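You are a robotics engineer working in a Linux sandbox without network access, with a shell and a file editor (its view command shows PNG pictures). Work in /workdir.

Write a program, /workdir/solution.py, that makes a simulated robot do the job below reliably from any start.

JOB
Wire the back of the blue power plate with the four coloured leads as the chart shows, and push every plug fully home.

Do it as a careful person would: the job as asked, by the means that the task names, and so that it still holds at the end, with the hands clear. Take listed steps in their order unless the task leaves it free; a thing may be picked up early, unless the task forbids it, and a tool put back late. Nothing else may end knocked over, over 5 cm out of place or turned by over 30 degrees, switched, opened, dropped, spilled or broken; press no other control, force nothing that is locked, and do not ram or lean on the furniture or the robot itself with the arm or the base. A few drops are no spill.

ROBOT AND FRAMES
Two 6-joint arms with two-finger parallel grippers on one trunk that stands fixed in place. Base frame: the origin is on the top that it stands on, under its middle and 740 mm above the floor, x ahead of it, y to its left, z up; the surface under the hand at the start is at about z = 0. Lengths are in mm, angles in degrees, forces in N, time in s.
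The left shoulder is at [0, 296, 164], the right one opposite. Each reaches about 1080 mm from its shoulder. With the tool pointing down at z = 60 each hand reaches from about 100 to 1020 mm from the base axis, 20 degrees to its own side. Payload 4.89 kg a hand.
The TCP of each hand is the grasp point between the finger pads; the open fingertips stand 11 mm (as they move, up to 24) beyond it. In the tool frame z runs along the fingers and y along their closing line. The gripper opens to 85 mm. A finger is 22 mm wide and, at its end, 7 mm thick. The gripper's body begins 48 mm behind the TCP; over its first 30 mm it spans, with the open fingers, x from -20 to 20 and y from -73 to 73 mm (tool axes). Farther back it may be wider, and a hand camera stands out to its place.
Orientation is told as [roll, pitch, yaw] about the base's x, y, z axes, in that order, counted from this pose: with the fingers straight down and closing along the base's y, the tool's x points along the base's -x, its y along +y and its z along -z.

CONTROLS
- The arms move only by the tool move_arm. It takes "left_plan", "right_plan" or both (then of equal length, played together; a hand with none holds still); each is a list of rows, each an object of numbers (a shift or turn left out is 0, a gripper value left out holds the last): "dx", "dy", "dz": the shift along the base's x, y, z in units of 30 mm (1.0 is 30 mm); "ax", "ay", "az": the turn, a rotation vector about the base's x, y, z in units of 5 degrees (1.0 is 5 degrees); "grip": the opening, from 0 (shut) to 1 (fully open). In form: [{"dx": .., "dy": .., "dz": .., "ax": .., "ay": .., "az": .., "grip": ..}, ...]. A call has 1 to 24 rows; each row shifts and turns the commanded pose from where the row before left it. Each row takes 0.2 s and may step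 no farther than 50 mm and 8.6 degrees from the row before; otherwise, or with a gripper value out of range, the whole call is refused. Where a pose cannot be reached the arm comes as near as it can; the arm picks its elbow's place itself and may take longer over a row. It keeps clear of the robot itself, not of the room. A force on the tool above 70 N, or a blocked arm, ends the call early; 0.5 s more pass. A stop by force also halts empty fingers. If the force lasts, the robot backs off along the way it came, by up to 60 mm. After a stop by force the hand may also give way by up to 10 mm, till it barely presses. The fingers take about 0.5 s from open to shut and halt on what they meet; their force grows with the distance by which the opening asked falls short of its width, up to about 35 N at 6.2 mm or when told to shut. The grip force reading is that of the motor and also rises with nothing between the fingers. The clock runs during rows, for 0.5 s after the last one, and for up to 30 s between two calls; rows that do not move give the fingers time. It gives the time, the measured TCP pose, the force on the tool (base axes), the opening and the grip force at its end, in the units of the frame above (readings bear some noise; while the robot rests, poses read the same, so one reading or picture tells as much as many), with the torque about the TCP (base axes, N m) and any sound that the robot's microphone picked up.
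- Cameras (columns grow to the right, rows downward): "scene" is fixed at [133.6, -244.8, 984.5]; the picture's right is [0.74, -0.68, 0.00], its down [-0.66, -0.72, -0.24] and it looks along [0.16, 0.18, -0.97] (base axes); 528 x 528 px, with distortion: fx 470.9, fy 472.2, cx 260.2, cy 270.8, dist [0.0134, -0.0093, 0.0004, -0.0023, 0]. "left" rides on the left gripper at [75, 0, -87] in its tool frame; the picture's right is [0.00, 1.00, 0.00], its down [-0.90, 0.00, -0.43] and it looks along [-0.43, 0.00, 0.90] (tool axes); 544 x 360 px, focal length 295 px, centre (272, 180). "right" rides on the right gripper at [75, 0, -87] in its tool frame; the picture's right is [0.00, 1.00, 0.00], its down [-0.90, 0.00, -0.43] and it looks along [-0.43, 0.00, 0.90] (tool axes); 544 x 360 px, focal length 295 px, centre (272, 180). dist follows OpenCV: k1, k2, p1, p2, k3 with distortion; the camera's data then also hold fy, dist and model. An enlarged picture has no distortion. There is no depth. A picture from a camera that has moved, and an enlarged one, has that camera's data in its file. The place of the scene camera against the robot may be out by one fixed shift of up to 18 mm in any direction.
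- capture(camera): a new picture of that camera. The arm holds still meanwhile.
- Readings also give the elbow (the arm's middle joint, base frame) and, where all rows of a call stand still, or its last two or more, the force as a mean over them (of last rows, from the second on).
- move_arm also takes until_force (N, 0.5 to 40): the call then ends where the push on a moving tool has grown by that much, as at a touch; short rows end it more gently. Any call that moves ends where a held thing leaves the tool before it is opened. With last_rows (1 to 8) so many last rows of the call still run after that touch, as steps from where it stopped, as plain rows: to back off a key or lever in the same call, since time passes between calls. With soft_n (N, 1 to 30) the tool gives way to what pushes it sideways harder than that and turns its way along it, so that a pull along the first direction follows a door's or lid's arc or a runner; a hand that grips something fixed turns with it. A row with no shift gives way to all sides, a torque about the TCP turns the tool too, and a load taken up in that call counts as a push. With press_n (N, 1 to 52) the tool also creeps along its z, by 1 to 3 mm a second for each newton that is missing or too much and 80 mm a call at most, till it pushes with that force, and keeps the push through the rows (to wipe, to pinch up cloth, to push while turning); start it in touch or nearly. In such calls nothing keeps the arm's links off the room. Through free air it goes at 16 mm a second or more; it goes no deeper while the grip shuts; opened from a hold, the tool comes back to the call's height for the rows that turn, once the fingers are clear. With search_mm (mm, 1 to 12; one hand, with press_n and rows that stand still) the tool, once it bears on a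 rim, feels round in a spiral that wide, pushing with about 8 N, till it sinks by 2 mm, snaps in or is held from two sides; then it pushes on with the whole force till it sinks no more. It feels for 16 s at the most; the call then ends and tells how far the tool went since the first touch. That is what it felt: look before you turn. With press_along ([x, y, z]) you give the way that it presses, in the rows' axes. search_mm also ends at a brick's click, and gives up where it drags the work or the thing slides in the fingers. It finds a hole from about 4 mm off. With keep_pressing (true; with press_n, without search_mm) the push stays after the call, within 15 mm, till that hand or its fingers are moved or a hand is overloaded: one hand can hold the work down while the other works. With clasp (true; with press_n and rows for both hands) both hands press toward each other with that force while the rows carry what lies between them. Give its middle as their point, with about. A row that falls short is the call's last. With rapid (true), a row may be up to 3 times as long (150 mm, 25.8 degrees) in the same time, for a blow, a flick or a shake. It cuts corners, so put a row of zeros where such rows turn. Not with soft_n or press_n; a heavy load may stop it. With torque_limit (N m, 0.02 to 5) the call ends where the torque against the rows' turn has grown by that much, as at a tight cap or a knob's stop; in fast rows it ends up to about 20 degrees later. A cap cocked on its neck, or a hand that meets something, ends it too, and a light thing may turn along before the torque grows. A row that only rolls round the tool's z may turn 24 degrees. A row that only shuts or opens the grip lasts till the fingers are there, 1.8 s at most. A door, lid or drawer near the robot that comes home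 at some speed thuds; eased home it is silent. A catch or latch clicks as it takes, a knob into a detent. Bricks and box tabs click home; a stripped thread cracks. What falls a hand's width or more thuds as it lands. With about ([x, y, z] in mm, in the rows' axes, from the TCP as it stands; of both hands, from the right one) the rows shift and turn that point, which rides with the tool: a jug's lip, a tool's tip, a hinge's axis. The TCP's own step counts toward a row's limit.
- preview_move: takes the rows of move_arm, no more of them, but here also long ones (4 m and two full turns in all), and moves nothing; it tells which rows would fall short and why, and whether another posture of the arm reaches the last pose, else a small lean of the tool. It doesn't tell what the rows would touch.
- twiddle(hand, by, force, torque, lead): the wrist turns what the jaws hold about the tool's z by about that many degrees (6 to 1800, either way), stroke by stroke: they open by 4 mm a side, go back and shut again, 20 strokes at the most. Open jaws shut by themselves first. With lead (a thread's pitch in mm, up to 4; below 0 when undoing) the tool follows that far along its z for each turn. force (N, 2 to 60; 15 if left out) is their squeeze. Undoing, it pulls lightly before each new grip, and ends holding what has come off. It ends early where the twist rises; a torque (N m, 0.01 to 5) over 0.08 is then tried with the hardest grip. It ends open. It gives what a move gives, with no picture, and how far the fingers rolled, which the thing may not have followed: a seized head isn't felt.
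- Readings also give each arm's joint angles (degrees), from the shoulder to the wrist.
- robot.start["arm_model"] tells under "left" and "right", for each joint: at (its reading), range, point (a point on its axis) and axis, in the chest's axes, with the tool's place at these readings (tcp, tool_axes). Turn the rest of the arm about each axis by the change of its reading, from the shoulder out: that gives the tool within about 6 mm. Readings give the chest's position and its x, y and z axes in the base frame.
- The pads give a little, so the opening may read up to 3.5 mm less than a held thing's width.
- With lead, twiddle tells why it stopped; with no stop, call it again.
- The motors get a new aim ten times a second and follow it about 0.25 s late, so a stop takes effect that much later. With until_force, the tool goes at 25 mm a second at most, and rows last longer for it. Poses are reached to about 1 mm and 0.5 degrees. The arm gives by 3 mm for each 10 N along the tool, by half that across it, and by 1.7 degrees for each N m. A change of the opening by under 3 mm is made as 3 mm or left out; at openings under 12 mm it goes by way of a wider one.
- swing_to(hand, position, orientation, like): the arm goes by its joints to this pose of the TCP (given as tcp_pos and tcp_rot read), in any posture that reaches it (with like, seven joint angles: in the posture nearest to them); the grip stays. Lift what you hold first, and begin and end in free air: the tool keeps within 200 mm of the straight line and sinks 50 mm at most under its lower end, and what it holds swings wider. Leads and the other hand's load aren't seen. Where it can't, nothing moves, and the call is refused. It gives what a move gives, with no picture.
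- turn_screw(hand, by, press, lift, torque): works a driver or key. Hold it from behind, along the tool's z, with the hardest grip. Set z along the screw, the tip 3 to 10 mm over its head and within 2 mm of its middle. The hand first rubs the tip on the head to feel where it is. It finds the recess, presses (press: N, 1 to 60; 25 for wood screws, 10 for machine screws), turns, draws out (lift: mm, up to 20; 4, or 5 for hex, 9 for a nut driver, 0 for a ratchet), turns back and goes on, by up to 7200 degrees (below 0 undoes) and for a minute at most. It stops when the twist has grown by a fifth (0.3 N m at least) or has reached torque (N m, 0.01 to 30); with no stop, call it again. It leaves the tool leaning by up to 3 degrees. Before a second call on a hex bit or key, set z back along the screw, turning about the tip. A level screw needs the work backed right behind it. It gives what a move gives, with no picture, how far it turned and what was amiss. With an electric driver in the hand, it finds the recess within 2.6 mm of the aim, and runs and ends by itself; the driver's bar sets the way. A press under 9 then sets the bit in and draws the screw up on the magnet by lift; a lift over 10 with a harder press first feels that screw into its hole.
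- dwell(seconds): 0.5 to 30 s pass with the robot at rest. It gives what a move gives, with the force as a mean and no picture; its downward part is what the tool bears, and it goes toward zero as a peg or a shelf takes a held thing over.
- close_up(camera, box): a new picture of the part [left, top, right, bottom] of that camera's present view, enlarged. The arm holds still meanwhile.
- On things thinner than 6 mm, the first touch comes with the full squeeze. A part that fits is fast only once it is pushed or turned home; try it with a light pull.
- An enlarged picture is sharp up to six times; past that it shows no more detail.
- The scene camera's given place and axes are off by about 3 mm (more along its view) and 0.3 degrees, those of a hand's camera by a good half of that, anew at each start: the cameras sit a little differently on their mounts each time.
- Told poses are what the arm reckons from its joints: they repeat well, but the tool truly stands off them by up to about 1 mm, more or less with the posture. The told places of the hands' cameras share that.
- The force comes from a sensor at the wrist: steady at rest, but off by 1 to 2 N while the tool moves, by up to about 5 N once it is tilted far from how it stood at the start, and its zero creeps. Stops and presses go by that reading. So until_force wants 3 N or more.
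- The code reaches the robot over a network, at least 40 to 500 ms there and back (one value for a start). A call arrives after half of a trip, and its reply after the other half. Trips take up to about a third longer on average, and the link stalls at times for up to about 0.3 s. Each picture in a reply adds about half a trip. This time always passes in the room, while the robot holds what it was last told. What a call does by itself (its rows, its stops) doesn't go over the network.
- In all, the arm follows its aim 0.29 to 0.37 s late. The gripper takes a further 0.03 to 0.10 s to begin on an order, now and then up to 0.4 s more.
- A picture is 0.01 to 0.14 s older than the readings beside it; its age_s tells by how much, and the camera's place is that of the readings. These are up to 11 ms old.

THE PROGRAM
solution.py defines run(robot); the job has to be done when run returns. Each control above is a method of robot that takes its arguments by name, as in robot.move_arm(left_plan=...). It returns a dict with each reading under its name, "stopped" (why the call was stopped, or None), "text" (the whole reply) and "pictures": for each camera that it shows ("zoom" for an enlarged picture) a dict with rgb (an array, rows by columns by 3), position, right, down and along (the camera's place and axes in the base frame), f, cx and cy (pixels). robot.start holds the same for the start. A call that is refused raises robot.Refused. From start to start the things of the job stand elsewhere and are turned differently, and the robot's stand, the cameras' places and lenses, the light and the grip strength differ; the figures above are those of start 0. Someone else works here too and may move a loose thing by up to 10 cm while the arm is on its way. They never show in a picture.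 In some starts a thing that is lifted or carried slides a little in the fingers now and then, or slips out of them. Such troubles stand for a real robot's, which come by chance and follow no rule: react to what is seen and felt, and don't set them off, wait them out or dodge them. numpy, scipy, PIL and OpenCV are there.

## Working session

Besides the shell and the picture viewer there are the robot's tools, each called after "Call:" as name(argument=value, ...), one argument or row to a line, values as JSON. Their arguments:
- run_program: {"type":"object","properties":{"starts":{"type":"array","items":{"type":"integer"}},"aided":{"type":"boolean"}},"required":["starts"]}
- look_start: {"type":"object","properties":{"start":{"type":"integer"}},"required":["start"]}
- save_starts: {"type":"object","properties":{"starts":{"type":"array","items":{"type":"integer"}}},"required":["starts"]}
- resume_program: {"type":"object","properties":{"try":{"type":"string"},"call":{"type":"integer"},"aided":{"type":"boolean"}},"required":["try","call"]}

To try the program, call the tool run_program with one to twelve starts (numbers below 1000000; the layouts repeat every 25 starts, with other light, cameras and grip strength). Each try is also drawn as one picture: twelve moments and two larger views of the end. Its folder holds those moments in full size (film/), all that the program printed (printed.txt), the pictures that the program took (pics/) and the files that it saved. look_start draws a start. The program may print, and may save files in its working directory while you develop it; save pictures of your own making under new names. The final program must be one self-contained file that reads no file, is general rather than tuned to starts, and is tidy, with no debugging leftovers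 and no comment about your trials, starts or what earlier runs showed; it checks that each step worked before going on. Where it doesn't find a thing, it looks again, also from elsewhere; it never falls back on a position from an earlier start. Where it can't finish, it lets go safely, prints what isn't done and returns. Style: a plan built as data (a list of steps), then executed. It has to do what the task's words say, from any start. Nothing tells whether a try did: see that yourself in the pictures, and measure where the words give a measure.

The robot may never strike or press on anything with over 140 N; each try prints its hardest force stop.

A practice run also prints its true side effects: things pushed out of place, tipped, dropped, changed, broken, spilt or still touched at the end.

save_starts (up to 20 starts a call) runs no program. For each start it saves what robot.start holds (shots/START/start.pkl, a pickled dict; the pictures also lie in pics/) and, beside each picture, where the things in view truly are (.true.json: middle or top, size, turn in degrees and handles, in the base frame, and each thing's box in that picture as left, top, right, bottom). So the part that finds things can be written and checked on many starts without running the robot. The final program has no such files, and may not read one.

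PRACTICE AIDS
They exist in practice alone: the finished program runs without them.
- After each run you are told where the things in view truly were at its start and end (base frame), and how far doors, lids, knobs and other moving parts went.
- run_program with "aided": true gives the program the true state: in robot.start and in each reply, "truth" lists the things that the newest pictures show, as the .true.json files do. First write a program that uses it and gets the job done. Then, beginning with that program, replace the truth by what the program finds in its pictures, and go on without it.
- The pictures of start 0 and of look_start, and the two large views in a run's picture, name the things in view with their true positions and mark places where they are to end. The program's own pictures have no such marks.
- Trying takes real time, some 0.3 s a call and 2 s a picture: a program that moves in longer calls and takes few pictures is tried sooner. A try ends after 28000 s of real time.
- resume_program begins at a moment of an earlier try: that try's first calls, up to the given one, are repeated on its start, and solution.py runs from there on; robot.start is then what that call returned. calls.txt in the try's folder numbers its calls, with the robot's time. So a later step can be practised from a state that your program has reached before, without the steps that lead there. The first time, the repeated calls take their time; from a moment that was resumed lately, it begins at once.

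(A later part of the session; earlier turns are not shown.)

Call:
run_program(
  starts=[367,360,373,366,374,350,351,352,353,354,355,356],
)

```text
start 367: the program ran to its end; ended at 1725 s after 1029 calls; force stops 0; side effects: none; picture: runs/041_start367/film.png
truly, at the start (base frame, mm): red lead middle [356.0, -365.0, 12.0]; red plug middle [446.0, -452.0, 8.0], turned -70.0 degrees; green lead middle [278.0, -394.0, 9.0]; green plug middle [191.0, -521.0, 6.0], turned 87.0 degrees; green plug middle [398.0, -347.0, 8.0], turned 44.0 degrees; yellow lead middle [193.0, -820.0, 20.0]; yellow plug middle [135.0, -775.0, 6.0], turned -1.0 degrees; yellow plug middle [197.0, -790.0, 6.0], turned -113.0 degrees; black lead middle [466.0, -685.0, 5.0]; black plug middle [464.0, -588.0, 7.0], turned 9.0 degrees; black plug middle [456.0, -651.0, 9.0], turned 41.0 degrees; light bulb middle [459.0, -141.0, 41.0], turned -90.0 degrees; cable bush middle [454.0, -51.0, 11.0], turned -90.0 degrees; cable bush middle [454.0, 9.0, 11.0], turned -90.0 degrees; fuse board leaflet middle [628.0, 224.0, 133.0], turned -90.0 degrees; voltmeter middle [369.0, -6.0, 17.0], turned -110.0 degrees
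truly, at the end (base frame, mm): red lead middle [418.0, -473.0, 50.0]; red plug middle [358.0, -505.0, 54.0], turned -109.0 degrees; red plug middle [372.0, -429.0, 54.0], turned -101.0 degrees; green lead middle [293.0, -508.0, 47.0]; green plug middle [338.0, -429.0, 54.0], turned 119.0 degrees; green plug middle [357.0, -589.0, 54.0], turned 167.0 degrees; yellow lead middle [285.0, -525.0, 30.0]; yellow plug middle [321.0, -504.0, 54.0], turned -26.0 degrees; yellow plug middle [322.0, -572.0, 54.0], turned 91.0 degrees; black lead middle [307.0, -504.0, 57.0]; black plug middle [307.0, -427.0, 54.0], turned 25.0 degrees; black plug middle [322.0, -605.0, 54.0], turned 133.0 degrees; fuse board leaflet middle [628.0, 224.0, 133.0], turned -90.0 degrees
Setback in the step 'connect plug 1 of the black lead': the lead could only be laid in a handier place.
All steps are done.

start 360: the program ran to its end; ended at 2499 s after 1461 calls; force stops 0; side effects: none; picture: runs/041_start360/film.png
truly, at the start (base frame, mm): red lead middle [310.0, -242.0, 23.0]; red plug middle [267.0, -165.0, 6.0], turned 170.0 degrees; red plug middle [240.0, -292.0, 6.0], turned -147.0 degrees; green lead middle [299.0, -299.0, 5.0]; green plug middle [370.0, -175.0, 6.0], turned 96.0 degrees; green plug middle [174.0, -375.0, 6.0], turned -170.0 degrees; yellow lead middle [94.0, -735.0, 4.0]; yellow plug middle [83.0, -706.0, 7.0], turned -66.0 degrees; yellow plug middle [189.0, -736.0, 6.0], turned 42.0 degrees; black lead middle [358.0, -623.0, 9.0]; black plug middle [253.0, -741.0, 7.0], turned -114.0 degrees; black plug middle [394.0, -528.0, 6.0], turned 24.0 degrees; light bulb middle [451.0, -91.0, 41.0], turned -96.0 degrees; cable bush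 middle [455.0, -1.0, 11.0], turned -96.0 degrees; lamp holder middle [366.0, -37.0, 24.0], turned -96.0 degrees; cable bush middle [462.0, 59.0, 11.0], turned -96.0 degrees
truly, at the end (base frame, mm): red lead middle [286.0, -409.0, 78.0]; red plug middle [334.0, -367.0, 54.0], turned -8.0 degrees; red plug middle [312.0, -443.0, 54.0], turned 176.0 degrees; green lead middle [337.0, -423.0, 67.0]; green plug middle [304.0, -524.0, 54.0], turned -19.0 degrees; green plug middle [303.0, -364.0, 54.0], turned -50.0 degrees; yellow lead middle [296.0, -482.0, 59.0]; yellow plug middle [272.0, -505.0, 54.0], turned -56.0 degrees; yellow plug middle [277.0, -437.0, 54.0], turned -55.0 degrees; black lead middle [227.0, -469.0, 37.0]; black plug middle [270.0, -361.0, 54.0], turned 97.0 degrees; black plug middle [268.0, -539.0, 54.0], turned 174.0 degrees; fuse board leaflet middle [657.0, 255.0, 133.0], turned -96.0 degrees
Setback in the step 'connect plug 1 of the yellow lead': the lead could only be laid in a handier place.
Setback in the step 'connect plug 1 of the black lead': the lead could only be laid in a handier place.
Something was heard to fall while the right hand moved.
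Setback in the step 'connect plug 2 of the red lead': the lead slipped out of the fingers.
Setback in the step 'push home the plug of socket E': the plug stood proud.
Setback in the step 'push home the plug of switch OUT': the plug stood proud.
All steps are done.

start 373: the program ran to its end; ended at 2777 s after 1486 calls; force stops 0; side effects: none; picture: runs/041_start373/film.png
truly, at the start (base frame, mm): red lead middle [157.0, -11.0, 13.0]; red plug middle [131.0, -127.0, 10.0], turned -175.0 degrees; green lead middle [159.0, -109.0, 4.0]; green plug middle [160.0, 31.0, 6.0], turned 49.0 degrees; green plug middle [215.0, -119.0, 6.0], turned -71.0 degrees; yellow lead middle [448.0, -338.0, 7.0]; yellow plug middle [441.0, -377.0, 7.0], turned -176.0 degrees; yellow plug middle [475.0, -260.0, 6.0], turned 54.0 degrees; black lead middle [323.0, -150.0, 33.0]; black plug middle [237.0, -217.0, 6.0], turned 102.0 degrees; black plug middle [455.0, -139.0, 6.0], turned 23.0 degrees; wiring chart middle [638.0, -107.0, 133.0], turned -86.0 degrees; clamped power plate middle [347.0, -118.0, 25.0], turned -85.0 degrees; light bulb middle [431.0, 266.0, 41.0], turned -85.0 degrees
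truly, at the end (base frame, mm): red lead middle [388.0, -56.0, 53.0]; red plug middle [365.0, -104.0, 54.0], turned -70.0 degrees; red plug middle [372.0, -28.0, 54.0], turned -99.0 degrees; green lead middle [416.0, -128.0, 36.0]; green plug middle [340.0, -31.0, 54.0], turned -129.0 degrees; green plug middle [373.0, -188.0, 54.0], turned -102.0 degrees; yellow lead middle [308.0, -193.0, 50.0]; yellow plug middle [336.0, -176.0, 54.0], turned 100.0 degrees; yellow plug middle [328.0, -109.0, 54.0], turned 160.0 degrees; black lead middle [306.0, -105.0, 52.0]; black plug middle [307.0, -32.0, 54.0], turned 6.0 degrees; black plug middle [339.0, -208.0, 54.0], turned 172.0 degrees
Setback in the step 'connect plug 2 of the yellow lead': the lead could only be laid in a handier place.
Setback in the step 'connect plug 2 of the yellow lead': the lead could only be laid in a handier place.
Something was heard to fall while the left hand moved.
Setback in the step 'connect plug 1 of the black lead': the lead is caught.
Setback in the step 'connect plug 1 of the black lead': the fingers did not close on the cord.
Setback in the step 'connect plug 1 of the black lead': the fingers did not close on the cord.
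Setback in the step 'connect plug 1 of the black lead': the fingers did not close on the cord.
Setback in the step 'connect plug 1 of the black lead': the plug cannot be handed over.
Setback in the step 'connect plug 2 of the black lead': the lead could only be laid in a handier place.
Setback in the step 'connect plug 2 of the black lead': the lead is caught.
Setback in the step 'connect plug 2 of the green lead': the lead could only be laid in a handier place.
All steps are done.

start 366: the program ran to its end; ended at 2279 s after 1058 calls; force stops 0; side effects: none; picture: runs/041_start366/film.png
truly, at the start (base frame, mm): red lead middle [426.0, 246.0, 17.0]; red plug middle [509.0, 197.0, 6.0], turned 158.0 degrees; red plug middle [340.0, 215.0, 6.0], turned -170.0 degrees; green lead middle [222.0, 64.0, 5.0]; green plug middle [220.0, -93.0, 6.0], turned 166.0 degrees; green plug middle [284.0, 203.0, 6.0], turned 175.0 degrees; yellow lead middle [426.0, -263.0, 17.0]; yellow plug middle [494.0, -204.0, 6.0], turned -54.0 degrees; yellow plug middle [373.0, -356.0, 6.0], turned -55.0 degrees; black lead middle [370.0, -6.0, 12.0]; black plug middle [245.0, -10.0, 7.0], turned 73.0 degrees; black plug middle [492.0, 14.0, 6.0], turned 63.0 degrees; wiring chart middle [643.0, -174.0, 133.0], turned -92.0 degrees; light bulb middle [484.0, 312.0, 41.0], turned -91.0 degrees; shade ring middle [383.0, 279.0, 8.0], turned -91.0 degrees; clamped power plate middle [356.0, -61.0, 25.0], turned -91.0 degrees
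truly, at the end (base frame, mm): red lead middle [413.0, -37.0, 42.0]; red plug middle [391.0, 26.0, 54.0], turned -108.0 degrees; red plug middle [376.0, -49.0, 54.0], turned -90.0 degrees; green lead middle [413.0, -37.0, 45.0]; green plug middle [374.0, -133.0, 54.0], turned -76.0 degrees; green plug middle [359.0, 28.0, 54.0], turned -45.0 degrees; yellow lead middle [307.0, -92.0, 41.0]; yellow plug middle [339.0, -116.0, 54.0], turned 74.0 degrees; yellow plug middle [338.0, -48.0, 54.0], turned 90.0 degrees; black lead middle [293.0, -86.0, 32.0]; black plug middle [338.0, -149.0, 54.0], turned 144.0 degrees; black plug middle [326.0, 27.0, 54.0], turned 164.0 degrees; cable bush middle [482.0, 462.0, 11.0], turned -91.0 degrees; light bulb middle [484.0, 312.0, 41.0], turned -91.0 degrees; cable bush middle [480.0, 402.0, 11.0], turned -91.0 degrees
Setback in the step 'connect plug 1 of the black lead': the lead is caught.
Setback in the step 'connect plug 1 of the red lead': the fingers did not close on the cord.
Setback in the step 'connect plug 2 of the red lead': the plug cannot be handed over.
All steps are done.

start 374: the program ran to its end; ended at 2022 s after 1074 calls; force stops 0; side effects: none; picture: runs/041_start374/film.png
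truly, at the start (base frame, mm): red lead middle [206.0, -68.0, 12.0]; red plug middle [246.0, -135.0, 6.0], turned -140.0 degrees; red plug middle [257.0, 39.0, 6.0], turned 45.0 degrees; green lead middle [426.0, 65.0, 4.0]; green plug middle [292.0, 133.0, 6.0], turned 145.0 degrees; green plug middle [471.0, -70.0, 6.0], turned -40.0 degrees; yellow lead middle [252.0, -370.0, 12.0]; yellow plug middle [291.0, -294.0, 6.0], turned -160.0 degrees; yellow plug middle [296.0, -335.0, 6.0], turned 170.0 degrees; black lead middle [479.0, -379.0, 5.0]; black plug middle [437.0, -398.0, 6.0], turned -35.0 degrees; black plug middle [387.0, -422.0, 6.0], turned 6.0 degrees; wiring chart middle [662.0, -155.0, 133.0], turned -85.0 degrees; clamped power plate middle [374.0, -146.0, 25.0], turned -86.0 degrees
truly, at the end (base frame, mm): red lead middle [440.0, -80.0, 37.0]; red plug middle [392.0, -134.0, 54.0], turned -104.0 degrees; red plug middle [401.0, -56.0, 54.0], turned -84.0 degrees; green lead middle [413.0, -133.0, 52.0]; green plug middle [367.0, -60.0, 54.0], turned 139.0 degrees; green plug middle [398.0, -217.0, 54.0], turned -72.0 degrees; yellow lead middle [312.0, -187.0, 29.0]; yellow plug middle [361.0, -204.0, 54.0], turned 91.0 degrees; yellow plug middle [354.0, -136.0, 54.0], turned 118.0 degrees; black lead middle [286.0, -159.0, 41.0]; black plug middle [364.0, -235.0, 54.0], turned 48.0 degrees; black plug middle [335.0, -61.0, 54.0], turned 84.0 degrees
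Setback in the step 'connect plug 2 of the yellow lead': the lead could only be laid in a handier place.
Setback in the step 'connect plug 2 of the yellow lead': the plug cannot be handed over.
Setback in the step 'connect plug 2 of the green lead': the plug cannot be handed over.
All steps are done.

start 350: the program ran to its end; ended at 1696 s after 941 calls; force stops 0; side effects: none; picture: runs/041_start350/film.png
truly, at the start (base frame, mm): red lead middle [398.0, 97.0, 21.0]; red plug middle [449.0, 59.0, 6.0], turned 16.0 degrees; red plug middle [392.0, 153.0, 6.0], turned 3.0 degrees; green lead middle [390.0, -192.0, 19.0]; green plug middle [269.0, -142.0, 6.0], turned 120.0 degrees; green plug middle [498.0, -106.0, 6.0], turned -138.0 degrees; yellow lead middle [283.0, -207.0, 5.0]; yellow plug middle [317.0, -323.0, 6.0], turned 31.0 degrees; yellow plug middle [219.0, -138.0, 6.0], turned 122.0 degrees; black lead middle [469.0, -302.0, 3.0]; black plug middle [484.0, -166.0, 6.0], turned 1.0 degrees; black plug middle [429.0, -432.0, 7.0], turned 162.0 degrees; wiring chart middle [651.0, -77.0, 133.0], turned -85.0 degrees; clamped power plate middle [371.0, -103.0, 25.0], turned -87.0 degrees; light bulb middle [444.0, 284.0, 41.0], turned -84.0 degrees
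truly, at the end (base frame, mm): red lead middle [431.0, -54.0, 29.0]; red plug middle [400.0, -14.0, 54.0], turned -106.0 degrees; red plug middle [390.0, -90.0, 54.0], turned -71.0 degrees; green lead middle [455.0, -90.0, 33.0]; green plug middle [395.0, -174.0, 54.0], turned -72.0 degrees; green plug middle [367.0, -16.0, 54.0], turned -132.0 degrees; yellow lead middle [319.0, -130.0, 38.0]; yellow plug middle [352.0, -92.0, 54.0], turned 78.0 degrees; yellow plug middle [358.0, -160.0, 54.0], turned 112.0 degrees; black lead middle [350.0, -121.0, 73.0]; black plug middle [334.0, -17.0, 54.0], turned 78.0 degrees; black plug middle [361.0, -193.0, 54.0], turned -162.0 degrees
Setback in the step 'connect plug 2 of the green lead': the lead could only be laid in a handier place.
All steps are done.

start 351: the program ran to its end; ended at 2121 s after 1060 calls; force stops 0; side effects: none; picture: runs/041_start351/film.png
truly, at the start (base frame, mm): red lead middle [448.0, 136.0, 3.0]; red plug middle [458.0, 278.0, 6.0], turned 88.0 degrees; red plug middle [493.0, 23.0, 6.0], turned -30.0 degrees; green lead middle [390.0, 128.0, 31.0]; green plug middle [426.0, 193.0, 7.0], turned 139.0 degrees; green plug middle [440.0, 57.0, 6.0], turned -99.0 degrees; yellow lead middle [415.0, -275.0, 16.0]; yellow plug middle [389.0, -323.0, 6.0], turned -89.0 degrees; yellow plug middle [510.0, -285.0, 6.0], turned -39.0 degrees; black lead middle [410.0, -155.0, 12.0]; black plug middle [384.0, -282.0, 6.0], turned -58.0 degrees; black plug middle [512.0, -25.0, 6.0], turned -166.0 degrees; wiring chart middle [631.0, 49.0, 133.0], turned -81.0 degrees; light bulb middle [404.0, 393.0, 41.0], turned -80.0 degrees; shade ring middle [311.0, 341.0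, 8.0], turned -80.0 degrees; lamp holder middle [307.0, 422.0, 24.0], turned -80.0 degrees
truly, at the end (base frame, mm): red lead middle [414.0, 87.0, 32.0]; red plug middle [366.0, 17.0, 54.0], turned -95.0 degrees; red plug middle [367.0, 95.0, 54.0], turned -64.0 degrees; green lead middle [384.0, 26.0, 33.0]; green plug middle [380.0, -65.0, 54.0], turned -66.0 degrees; green plug middle [334.0, 89.0, 54.0], turned 144.0 degrees; yellow lead middle [289.0, -18.0, 39.0]; yellow plug middle [329.0, 12.0, 54.0], turned 83.0 degrees; yellow plug middle [342.0, -55.0, 54.0], turned 89.0 degrees; black lead middle [292.0, 10.0, 58.0]; black plug middle [302.0, 84.0, 54.0], turned 81.0 degrees; black plug middle [348.0, -86.0, 54.0], turned 59.0 degrees; light bulb middle [404.0, 393.0, 41.0], turned -80.0 degrees
Setback in the step 'connect plug 2 of the black lead': the lead slipped out of the fingers.
Setback in the step 'connect plug 1 of the green lead': the lead is caught.
Setback in the step 'connect plug 2 of the green lead': the lead slipped out of the fingers.
All steps are done.

start 352: the simulator could not run this start; take another

start 353: the program ran to its end; ended at 3101 s after 1693 calls; force stops 0; side effects: none; picture: runs/041_start353/film.png
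truly, at the start (base frame, mm): red lead middle [173.0, -4.0, 6.0]; red plug middle [168.0, -103.0, 6.0], turned -98.0 degrees; red plug middle [181.0, -26.0, 9.0], turned -179.0 degrees; green lead middle [497.0, 93.0, 14.0]; green plug middle [524.0, 106.0, 9.0], turned 50.0 degrees; green plug middle [435.0, 43.0, 6.0], turned -159.0 degrees; yellow lead middle [82.0, -235.0, 5.0]; yellow plug middle [86.0, -113.0, 6.0], turned 42.0 degrees; yellow plug middle [125.0, -286.0, 6.0], turned -23.0 degrees; black lead middle [331.0, -399.0, 18.0]; black plug middle [297.0, -363.0, 6.0], turned -70.0 degrees; black plug middle [237.0, -385.0, 6.0], turned 0.0 degrees; wiring chart middle [567.0, -154.0, 133.0], turned -100.0 degrees; light bulb middle [450.0, 248.0, 41.0], turned -98.0 degrees; clamped power plate middle [268.0, -113.0, 25.0], turned -98.0 degrees; shade ring middle [346.0, 227.0, 8.0], turned -98.0 degrees
truly, at the end (base frame, mm): red lead middle [349.0, -53.0, 31.0]; red plug middle [289.0, -103.0, 54.0], turned -86.0 degrees; red plug middle [313.0, -30.0, 54.0], turned -82.0 degrees; green lead middle [258.0, -134.0, 57.0]; green plug middle [275.0, -187.0, 54.0], turned 159.0 degrees; green plug middle [282.0, -26.0, 54.0], turned -123.0 degrees; yellow lead middle [261.0, -120.0, 65.0]; yellow plug middle [251.0, -98.0, 54.0], turned 67.0 degrees; yellow plug middle [245.0, -165.0, 54.0], turned -52.0 degrees; black lead middle [217.0, -123.0, 57.0]; black plug middle [238.0, -197.0, 54.0], turned 68.0 degrees; black plug middle [248.0, -21.0, 54.0], turned 86.0 degrees; fuse board leaflet middle [666.0, 588.0, 133.0], turned -98.0 degrees
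Setback in the step 'connect plug 1 of the yellow lead': the lead could only be laid in a handier place.
Setback in the step 'connect plug 2 of the yellow lead': the lead could only be laid in a handier place.
Setback in the step 'connect plug 2 of the yellow lead': the lead is caught.
Setback in the step 'connect plug 2 of the yellow lead': the lead is caught.
Setback in the step 'connect plug 2 of the yellow lead': the black lead lay on the terminal.
Setback in the step 'connect plug 2 of the yellow lead': the plug cannot be handed over.
Setback in the step 'push home the plug of socket L': the fingers did not close on the cord.
Setback in the step 'push home the plug of socket L': the fingers did not close on the cord.
Setback in the step 'push home the plug of socket L': the lead could only be laid in a handier place.
Setback in the step 'connect plug 2 of the green lead': the fingers did not close on the cord.
Setback in the step 'connect plug 2 of the green lead': the lead is caught.
Setback in the step 'connect plug 2 of the yellow lead': the lead could only be laid in a handier place.
Setback in the step 'connect plug 2 of the yellow lead': the lead could only be laid in a handier place.
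All steps are done.

start 354: the program ran to its end; ended at 1982 s after 1149 calls; force stops 0; side effects: none; picture: runs/041_start354/film.png
truly, at the start (base frame, mm): red lead middle [483.0, 107.0, 3.0]; red plug middle [506.0, 237.0, 6.0], turned 173.0 degrees; red plug middle [496.0, 1.0, 6.0], turned -87.0 degrees; green lead middle [247.0, 125.0, 9.0]; green plug middle [194.0, 21.0, 6.0], turned -82.0 degrees; green plug middle [261.0, 65.0, 6.0], turned 41.0 degrees; yellow lead middle [308.0, -279.0, 14.0]; yellow plug middle [297.0, -230.0, 6.0], turned 31.0 degrees; yellow plug middle [342.0, -247.0, 6.0], turned -10.0 degrees; black lead middle [250.0, -251.0, 8.0]; black plug middle [279.0, -209.0, 8.0], turned 157.0 degrees; black plug middle [245.0, -139.0, 6.0], turned -111.0 degrees; wiring chart middle [658.0, -33.0, 133.0], turned -82.0 degrees; light bulb middle [450.0, 306.0, 41.0], turned -84.0 degrees; clamped power plate middle [390.0, -91.0, 25.0], turned -85.0 degrees; shade ring middle [354.0, 260.0, 8.0], turned -84.0 degrees
truly, at the end (base frame, mm): red lead middle [374.0, -74.0, 55.0]; red plug middle [378.0, -16.0, 54.0], turned 12.0 degrees; red plug middle [381.0, -95.0, 54.0], turned -99.0 degrees; green lead middle [443.0, -95.0, 25.0]; green plug middle [348.0, -24.0, 54.0], turned -109.0 degrees; green plug middle [397.0, -176.0, 54.0], turned -64.0 degrees; yellow lead middle [308.0, -132.0, 29.0]; yellow plug middle [359.0, -168.0, 54.0], turned 98.0 degrees; yellow plug middle [343.0, -101.0, 54.0], turned 89.0 degrees; black lead middle [286.0, -129.0, 32.0]; black plug middle [315.0, -30.0, 54.0], turned 95.0 degrees; black plug middle [365.0, -200.0, 54.0], turned 142.0 degrees; fuse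 board leaflet middle [578.0, 687.0, 133.0], turned -84.0 degrees
Setback in the step 'connect plug 1 of the yellow lead': the fingers did not close on the cord.
Setback in the step 'connect plug 1 of the yellow lead': the lead could only be laid in a handier place.
Setback in the step 'connect plug 1 of the red lead': the lead slipped out of the fingers.
Setback in the step 'push home the plug of switch IN': the plate has slid.
Setback in the step 'push home the plug of switch IN': the plug stood proud.
All steps are done.

start 355: the program ran to its end; ended at 2254 s after 1265 calls; force stops 0; side effects: none; picture: runs/041_start355/film.png
truly, at the start (base frame, mm): red lead middle [236.0, 131.0, 14.0]; red plug middle [260.0, 201.0, 6.0], turned -124.0 degrees; red plug middle [265.0, 161.0, 6.0], turned -31.0 degrees; green lead middle [306.0, 138.0, 24.0]; green plug middle [355.0, 191.0, 7.0], turned 70.0 degrees; green plug middle [230.0, 174.0, 6.0], turned 70.0 degrees; yellow lead middle [269.0, -290.0, 7.0]; yellow plug middle [277.0, -240.0, 6.0], turned -139.0 degrees; yellow plug middle [276.0, -281.0, 6.0], turned 74.0 degrees; black lead middle [154.0, -183.0, 3.0]; black plug middle [178.0, -289.0, 7.0], turned -169.0 degrees; black plug middle [109.0, -42.0, 6.0], turned 24.0 degrees; wiring chart middle [629.0, -46.0, 133.0], turned -82.0 degrees; light bulb middle [410.0, 303.0, 41.0], turned -82.0 degrees; shade ring middle [316.0, 254.0, 8.0], turned -82.0 degrees; clamped power plate middle [343.0, -85.0, 25.0], turned -82.0 degrees
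truly, at the end (base frame, mm): red lead middle [368.0, -59.0, 52.0]; red plug middle [364.0, 6.0, 54.0], turned -98.0 degrees; red plug middle [360.0, -71.0, 54.0], turned -79.0 degrees; green lead middle [348.0, -86.0, 57.0]; green plug middle [372.0, -154.0, 54.0], turned -95.0 degrees; green plug middle [332.0, 2.0, 54.0], turned -81.0 degrees; yellow lead middle [280.0, -117.0, 32.0]; yellow plug middle [323.0, -76.0, 54.0], turned 83.0 degrees; yellow plug middle [334.0, -144.0, 54.0], turned 131.0 degrees; black lead middle [302.0, -105.0, 63.0]; black plug middle [298.0, -3.0, 54.0], turned 112.0 degrees; black plug middle [339.0, -174.0, 54.0], turned 54.0 degrees
Setback in the step 'connect plug 2 of the yellow lead': the lead slipped out of the fingers.
Setback in the step 'connect plug 1 of the black lead': the lead could only be laid in a handier place.
Setback in the step 'connect plug 2 of the red lead': the plug cannot be handed over.
Setback in the step 'connect plug 2 of the red lead': the fingers did not close on the cord.
Setback in the step 'push home the plug of switch IN': the plug stood proud.
Setback in the step 'connect plug 2 of the green lead': the fingers did not close on the cord.
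Setback in the step 'connect plug 2 of the green lead': the lead could only be laid in a handier place.
All steps are done.

start 356: the program ran to its end; ended at 2736 s after 1508 calls; force stops 0; side effects: none; picture: runs/041_start356/film.png
truly, at the start (base frame, mm): red lead middle [359.0, 190.0, 10.0]; red plug middle [290.0, 199.0, 6.0], turned 46.0 degrees; red plug middle [297.0, 156.0, 6.0], turned 5.0 degrees; green lead middle [416.0, -51.0, 35.0]; green plug middle [444.0, 54.0, 6.0], turned -75.0 degrees; green plug middle [488.0, -141.0, 7.0], turned -173.0 degrees; yellow lead middle [275.0, -335.0, 9.0]; yellow plug middle [351.0, -433.0, 7.0], turned -108.0 degrees; yellow plug middle [231.0, -224.0, 6.0], turned -132.0 degrees; black lead middle [387.0, -283.0, 24.0]; black plug middle [404.0, -346.0, 6.0], turned -115.0 degrees; black plug middle [353.0, -382.0, 6.0], turned -89.0 degrees; wiring chart middle [635.0, -84.0, 133.0], turned -89.0 degrees; light bulb middle [456.0, 283.0, 41.0], turned -88.0 degrees; shade ring middle [357.0, 243.0, 8.0], turned -88.0 degrees; clamped power plate middle [352.0, -97.0, 25.0], turned -88.0 degrees
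truly, at the end (base frame, mm): red lead middle [445.0, -30.0, 70.0]; red plug middle [370.0, -84.0, 54.0], turned -73.0 degrees; red plug middle [381.0, -8.0, 54.0], turned -80.0 degrees; green lead middle [378.0, -92.0, 46.0]; green plug middle [374.0, -169.0, 54.0], turned -104.0 degrees; green plug middle [347.0, -10.0, 54.0], turned 107.0 degrees; yellow lead middle [283.0, -137.0, 43.0]; yellow plug middle [332.0, -86.0, 54.0], turned 70.0 degrees; yellow plug middle [337.0, -154.0, 54.0], turned 78.0 degrees; black lead middle [274.0, -110.0, 38.0]; black plug middle [315.0, -11.0, 54.0], turned 95.0 degrees; black plug middle [339.0, -185.0, 54.0], turned 52.0 degrees; fuse board leaflet middle [609.0, 654.0, 133.0], turned -88.0 degrees
Setback in the step 'connect plug 1 of the red lead': the fingers did not close on the cord.
Setback in the step 'connect plug 2 of the red lead': the lead could only be laid in a handier place.
Setback in the step 'connect plug 1 of the green lead': the plug cannot be handed over.
Setback in the step 'connect plug 2 of the green lead': the lead could only be laid in a handier place.
Something was heard to fall while the left hand moved.
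Setback in the step 'connect plug 2 of the green lead': the lead slipped out of the fingers.
Setback in the step 'connect plug 2 of the green lead': the plug does not go in.
All steps are done.
```

```bash
cd /workdir/dev; ls; ls runs | tail -30; ls ../runs 2>/dev/null | tail -20
```

```text
build.py
d1.py
d2.py
d3.py
d4.py
dev_trace.py
e.py
far.py
far.sh
far2.py
insp.py
lg.py
lg.sh
lint.py
load.py
m1_geom.py
m2_arm.py
m3_view.py
m4_plug.py
m5_hand.py
m6_plate.py
m7_survey.py
m80_rig.py
m81_plan.py
m85_bench.py
m87_choose.py
m90_job.py
mv.py
o1.txt
o2.txt
old
ov.py
pr.py
q.py
q1.py
q2.py
q3.py
q4.py
q5.py
q6.py
q7.py
rp.py
se1.py
se2.py
show.py
sp.py
st_force.py
st_press.py
sub.py
sv.py
t.py
t1.py
t10.py
t11.py
t12.py
t13.py
t2.py
t3.py
t4.py
t5.py
t6.py
t7.py
t8.py
t9.py
t_kin.py
t_plate0.py
t_plate1.py
t_plug.py
t_plug2.py
tools.py
top.py
tw.py
un.py
un2.py
un3.py
x1.py
x2.py
x_shed.py
037_start299
037_start310
037_start317
037_start335
037_start342
038_start249
039_start249
040_start249
041_start350
041_start351
041_start352
041_start353
041_start354
041_start355
041_start356
041_start360
041_start366
041_start367
041_start373
041_start374ls: cannot access 'runs': No such file or directory
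```

```bash
cd /workdir/dev; ls -la ../runs/041_start352 | head -20; cat ../runs/041_start352/printed.txt | tail -40; python3 lg.py 041_start352 -q | tail -80; tail -5 ../runs/041_start352/calls.txt
```

```text
total 44840
drwxr-xr-x   4 agent agent    4096 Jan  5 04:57 .
drwxr-xr-x 171 agent agent    4096 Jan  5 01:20 ..
drwxr-xr-x   2 agent agent   36864 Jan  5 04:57 .link
-rw-r--r--   1 agent agent 1650520 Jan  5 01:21 bench.pkl
-rw-r--r--   1 agent agent  880592 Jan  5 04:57 log.txt
drwxr-xr-x   2 agent agent   12288 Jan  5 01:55 pics
-rw-r--r--   1 agent agent    9108 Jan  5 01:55 plugs.pkl
-rw-r--r--   1 agent agent   15500 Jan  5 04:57 printed.txt
-rw-r--r--   1 agent agent  146480 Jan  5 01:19 solution.py
-rw-r--r--   1 agent agent    8412 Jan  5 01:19 state0.pkl
-rw-r--r--   1 agent agent   38831 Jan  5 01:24 state107.pkl
-rw-r--r--   1 agent agent    8581 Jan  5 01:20 state19.pkl
-rw-r--r--   1 agent agent    8412 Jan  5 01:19 state2.pkl
-rw-r--r--   1 agent agent   38392 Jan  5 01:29 state204.pkl
-rw-r--r--   1 agent agent   38161 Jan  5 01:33 state285.pkl
-rw-r--r--   1 agent agent   38164 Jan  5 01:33 state290.pkl
-rw-r--r--   1 agent agent   38171 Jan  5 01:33 state295.pkl
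-rw-r--r--   1 agent agent    8570 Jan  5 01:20 state33.pkl
-rw-r--r--   1 agent agent   44324 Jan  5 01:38 state370.pkl
Setback in the step 'connect plug 2 of the red lead': the bench cannot be viewed.
Setback in the step 'connect plug 2 of the red lead': the bench cannot be viewed.
Setback in the step 'push home the plug of inlet L': the bench cannot be viewed.
Setback in the step 'push home the plug of inlet L': the bench cannot be viewed.
Setback in the step 'push home the plug of inlet L': the bench cannot be viewed.
Setback in the step 'push home the plug of switch IN': the bench cannot be viewed.
Setback in the step 'push home the plug of switch IN': the bench cannot be viewed.
Setback in the step 'push home the plug of switch IN': the bench cannot be viewed.
Setback in the step 'connect plug 1 of the green lead': the bench cannot be viewed.
Setback in the step 'connect plug 1 of the green lead': the bench cannot be viewed.
Setback in the step 'connect plug 1 of the green lead': the bench cannot be viewed.
Setback in the step 'connect plug 1 of the green lead': the bench cannot be viewed.
Setback in the step 'connect plug 1 of the green lead': the bench cannot be viewed.
Setback in the step 'connect plug 2 of the green lead': the bench cannot be viewed.
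Setback in the step 'connect plug 2 of the green lead': the bench cannot be viewed.
Setback in the step 'connect plug 2 of the green lead': the bench cannot be viewed.
Setback in the step 'connect plug 2 of the green lead': the bench cannot be viewed.
Setback in the step 'connect plug 2 of the green lead': the bench cannot be viewed.
Setback in the step 'push home the plug of inlet E': the bench cannot be viewed.
Setback in the step 'push home the plug of inlet E': the bench cannot be viewed.
Setback in the step 'push home the plug of inlet E': the bench cannot be viewed.
Setback in the step 'push home the plug of socket E': the bench cannot be viewed.
Setback in the step 'push home the plug of socket E': the bench cannot be viewed.
Setback in the step 'push home the plug of socket E': the bench cannot be viewed.
Setback in the step 'draw the hands clear': a hand is not clear.
Setback in the step 'draw the hands clear': a hand is not clear.
Not done: push home the plug of switch OUT (no hand can get to the terminal).
Not done: push home the plug of socket L (no hand can get to the terminal).
Not done: push home the plug of inlet N (no hand can get to the terminal).
Not done: push home the plug of socket N (no hand can get to the terminal).
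Not done: connect plug 1 of the red lead (the bench cannot be viewed).
Not done: connect plug 2 of the red lead (the bench cannot be viewed).
Not done: push home the plug of inlet L (the bench cannot be viewed).
Not done: push home the plug of switch IN (the bench cannot be viewed).
Not done: connect plug 1 of the green lead (the bench cannot be viewed).
Not done: connect plug 2 of the green lead (the bench cannot be viewed).
Not done: push home the plug of inlet E (the bench cannot be viewed).
Not done: push home the plug of socket E (the bench cannot be viewed).
Not done: look the plate over (the plate cannot be viewed).
Not done: draw the hands clear (a hand is not clear).
c740 RED2: NRl !c740 the bench cannot be viewed 
c740 RED2: NRl !c740 the bench cannot be viewed  NRl !c740 the bench cannot be viewed  NRl !c740 the bench cannot be viewed  NRl !c740 the bench cannot be viewed  NRl !c740 the bench cannot be viewed  NRl !c740 the bench cannot be viewed  NRl !c740 the bench cannot be viewed 
c740 GREEN1: NRl !c740 the bench cannot be viewed 
c740 GREEN1: NRl !c740 the bench cannot be viewed 
c740 GREEN1: NRl !c740 the bench cannot be viewed 
c740 GREEN1: NRl !c740 the bench cannot be viewed 
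c740 GREEN1: NRl !c740 the bench cannot be viewed 
c740 GREEN2: NRl !c740 the bench cannot be viewed 
c740 GREEN2: NRl !c740 the bench cannot be viewed 
c740 GREEN2: NRl !c740 the bench cannot be viewed 
c740 GREEN2: NRl !c740 the bench cannot be viewed 
c740 GREEN2: NRl !c740 the bench cannot be viewed  NRl !c740 the bench cannot be viewed  NRl !c740 the bench cannot be viewed  NRl !c740 the bench cannot be viewed  NRl !c740 the bench cannot be viewed  NRl !c740 the bench cannot be viewed  NRl !c740 the bench cannot be viewed 
c740 LOOK THE PLATE OVER: NRl !c740 the plate cannot be viewed 
c740 LOOK THE PLATE OVER: NRl !c740 the plate cannot be viewed  NRl !c740 no hand can get to the terminal  NRl !c740 no hand can get to the terminal  NRl !c740 no hand can get to the terminal  NRl !c740 no hand can get to the terminal  NRl !c740 no hand can get to the terminal  NRl !c740 no hand can get to the terminal  NRl !c740 no hand can get to the terminal  NRl !c740 no hand can get to the terminal  NRl !c740 no hand can get to the terminal  NRl !c740 no hand can get to the terminal  NRl !c740 no hand can get to the terminal  NRl !c740 no hand can get to the terminal 
c740 RED1: NRl !c740 the bench cannot be viewed 
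c740 RED1: NRl !c740 the bench cannot be viewed 
c740 RED1: NRl !c740 the bench cannot be viewed 
c740 RED1: NRl !c740 the bench cannot be viewed 
c740 RED1: NRl !c740 the bench cannot be viewed 
c740 RED2: NRl !c740 the bench cannot be viewed 
c740 RED2: NRl !c740 the bench cannot be viewed 
c740 RED2: NRl !c740 the bench cannot be viewed 
c740 RED2: NRl !c740 the bench cannot be viewed 
c740 RED2: NRl !c740 the bench cannot be viewed  NRl !c740 the bench cannot be viewed  NRl !c740 the bench cannot be viewed  NRl !c740 the bench cannot be viewed  NRl !c740 the bench cannot be viewed  NRl !c740 the bench cannot be viewed  NRl !c740 the bench cannot be viewed 
c740 GREEN1: NRl !c740 the bench cannot be viewed 
c740 GREEN1: NRl !c740 the bench cannot be viewed 
c740 GREEN1: NRl !c740 the bench cannot be viewed 
c740 GREEN1: NRl !c740 the bench cannot be viewed 
c740 GREEN1: NRl !c740 the bench cannot be viewed 
c740 GREEN2: NRl !c740 the bench cannot be viewed 
c740 GREEN2: NRl !c740 the bench cannot be viewed 
c740 GREEN2: NRl !c740 the bench cannot be viewed 
c740 GREEN2: NRl !c740 the bench cannot be viewed 
c740 GREEN2: NRl !c740 the bench cannot be viewed  NRl !c740 the bench cannot be viewed  NRl !c740 the bench cannot be viewed  NRl !c740 the bench cannot be viewed  NRl !c740 the bench cannot be viewed  NRl !c740 the bench cannot be viewed  NRl !c740 the bench cannot be viewed 
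c740 LOOK THE PLATE OVER: NRl !c740 the plate cannot be viewed 
c740 LOOK THE PLATE OVER: NRl !c740 the plate cannot be viewed  NRl !c740 no hand can get to the terminal  NRl !c740 no hand can get to the terminal  NRl !c740 no hand can get to the terminal  NRl !c740 no hand can get to the terminal  NRl !c740 no hand can get to the terminal  NRl !c740 no hand can get to the terminal  NRl !c740 no hand can get to the terminal  NRl !c740 no hand can get to the terminal  NRl !c740 no hand can get to the terminal  NRl !c740 no hand can get to the terminal  NRl !c740 no hand can get to the terminal  NRl !c740 no hand can get to the terminal 
c740 RED1: NRl !c740 the bench cannot be viewed 
c740 RED1: NRl !c740 the bench cannot be viewed 
c740 RED1: NRl !c740 the bench cannot be viewed 
c740 RED1: NRl !c740 the bench cannot be viewed 
c740 RED1: NRl !c740 the bench cannot be viewed 
c740 RED2: NRl !c740 the bench cannot be viewed 
c740 RED2: NRl !c740 the bench cannot be viewed 
c740 RED2: NRl !c740 the bench cannot be viewed 
c740 RED2: NRl !c740 the bench cannot be viewed 
c740 RED2: NRl !c740 the bench cannot be viewed  NRl !c740 the bench cannot be viewed  NRl !c740 the bench cannot be viewed  NRl !c740 the bench cannot be viewed  NRl !c740 the bench cannot be viewed  NRl !c740 the bench cannot be viewed  NRl !c740 the bench cannot be viewed 
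c740 GREEN1: NRl !c740 the bench cannot be viewed 
c740 GREEN1: NRl !c740 the bench cannot be viewed 
c740 GREEN1: NRl !c740 the bench cannot be viewed 
c740 GREEN1: NRl !c740 the bench cannot be viewed 
c740 GREEN1: NRl !c740 the bench cannot be viewed 
c740 GREEN2: NRl !c740 the bench cannot be viewed 
c740 GREEN2: NRl !c740 the bench cannot be viewed 
c740 GREEN2: NRl !c740 the bench cannot be viewed 
c740 GREEN2: NRl !c740 the bench cannot be viewed 
c740 GREEN2: NRl !c740 the bench cannot be viewed  NRl !c740 the bench cannot be viewed  NRl !c740 the bench cannot be viewed  NRl !c740 the bench cannot be viewed  NRl !c740 the bench cannot be viewed  NRl !c740 the bench cannot be viewed  NRl !c740 the bench cannot be viewed 
c740 LOOK THE PLATE OVER: NRl !c740 the plate cannot be viewed 
c740 LOOK THE PLATE OVER: NRl !c740 the plate cannot be viewed  NRl !c740 no hand can get to the terminal  NRl !c740 no hand can get to the terminal  NRl !c740 no hand can get to the terminal  NRl !c740 no hand can get to the terminal  NRl !c740 no hand can get to the terminal  NRl !c740 no hand can get to the terminal  NRl !c740 no hand can get to the terminal  NRl !c740 no hand can get to the terminal  NRl !c740 no hand can get to the terminal  NRl !c740 no hand can get to the terminal  NRl !c740 no hand can get to the terminal  NRl !c740 no hand can get to the terminal 
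c740 RED1: NRl !c740 the bench cannot be viewed 
c740 RED1: NRl !c740 the bench cannot be viewed 
c740 RED1: NRl !c740 the bench cannot be viewed 
c740 RED1: NRl !c740 the bench cannot be viewed 
c740 RED1: NRl !c740 the bench cannot be viewed 
c740 RED2: NRl !c740 the bench cannot be viewed 
c740 RED2: NRl !c740 the bench cannot be viewed 
c740 RED2: NRl !c740 the bench cannot be viewed 
c740 RED2: NRl !c740 the bench cannot be viewed 
c740 RED2: NRl !c740 the bench cannot be viewed  NRl !c740 the bench cannot be viewed  NRl !c740 the bench cannot be viewed  NRl !c740 the bench cannot be viewed  NRl !c740 the bench cannot be viewed  NRl !c740 the bench cannot be viewed  NRl !c740 the bench cannot be viewed 
c740 GREEN1: NRl !c740 the bench cannot be viewed 
c740 GREEN1: NRl !c740 the bench cannot be viewed 
c740 GREEN1: NRl !c740 the bench cannot be viewed 
c740 GREEN1: NRl !c740 the bench cannot be viewed 
c740 GREEN1: NRl !c740 the bench cannot be viewed 
c740 GREEN2: NRl !c740 the bench cannot be viewed 
c740 GREEN2: NRl !c740 the bench cannot be viewed 
c740 GREEN2: NRl !c740 the bench cannot be viewed 
c740 GREEN2: NRl !c740 the bench cannot be viewed 
c740 GREEN2: NRl !c740 the bench cannot be viewed  NRl !c740 the bench cannot be viewed  NRl !c740 the bench cannot be viewed  NRl !c740 the bench cannot be viewed  NRl !c740 the bench cannot be viewed  NRl !c740 the bench cannot be viewed  NRl !c740 the bench cannot be viewed 
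c740 DRAW THE HANDS CLEAR: NRl !c740 a hand is not clear 
c740 DRAW THE HANDS CLEAR: NRl !c740 a hand is not cleartail: cannot open '../runs/041_start352/calls.txt' for reading: No such file or directory
```

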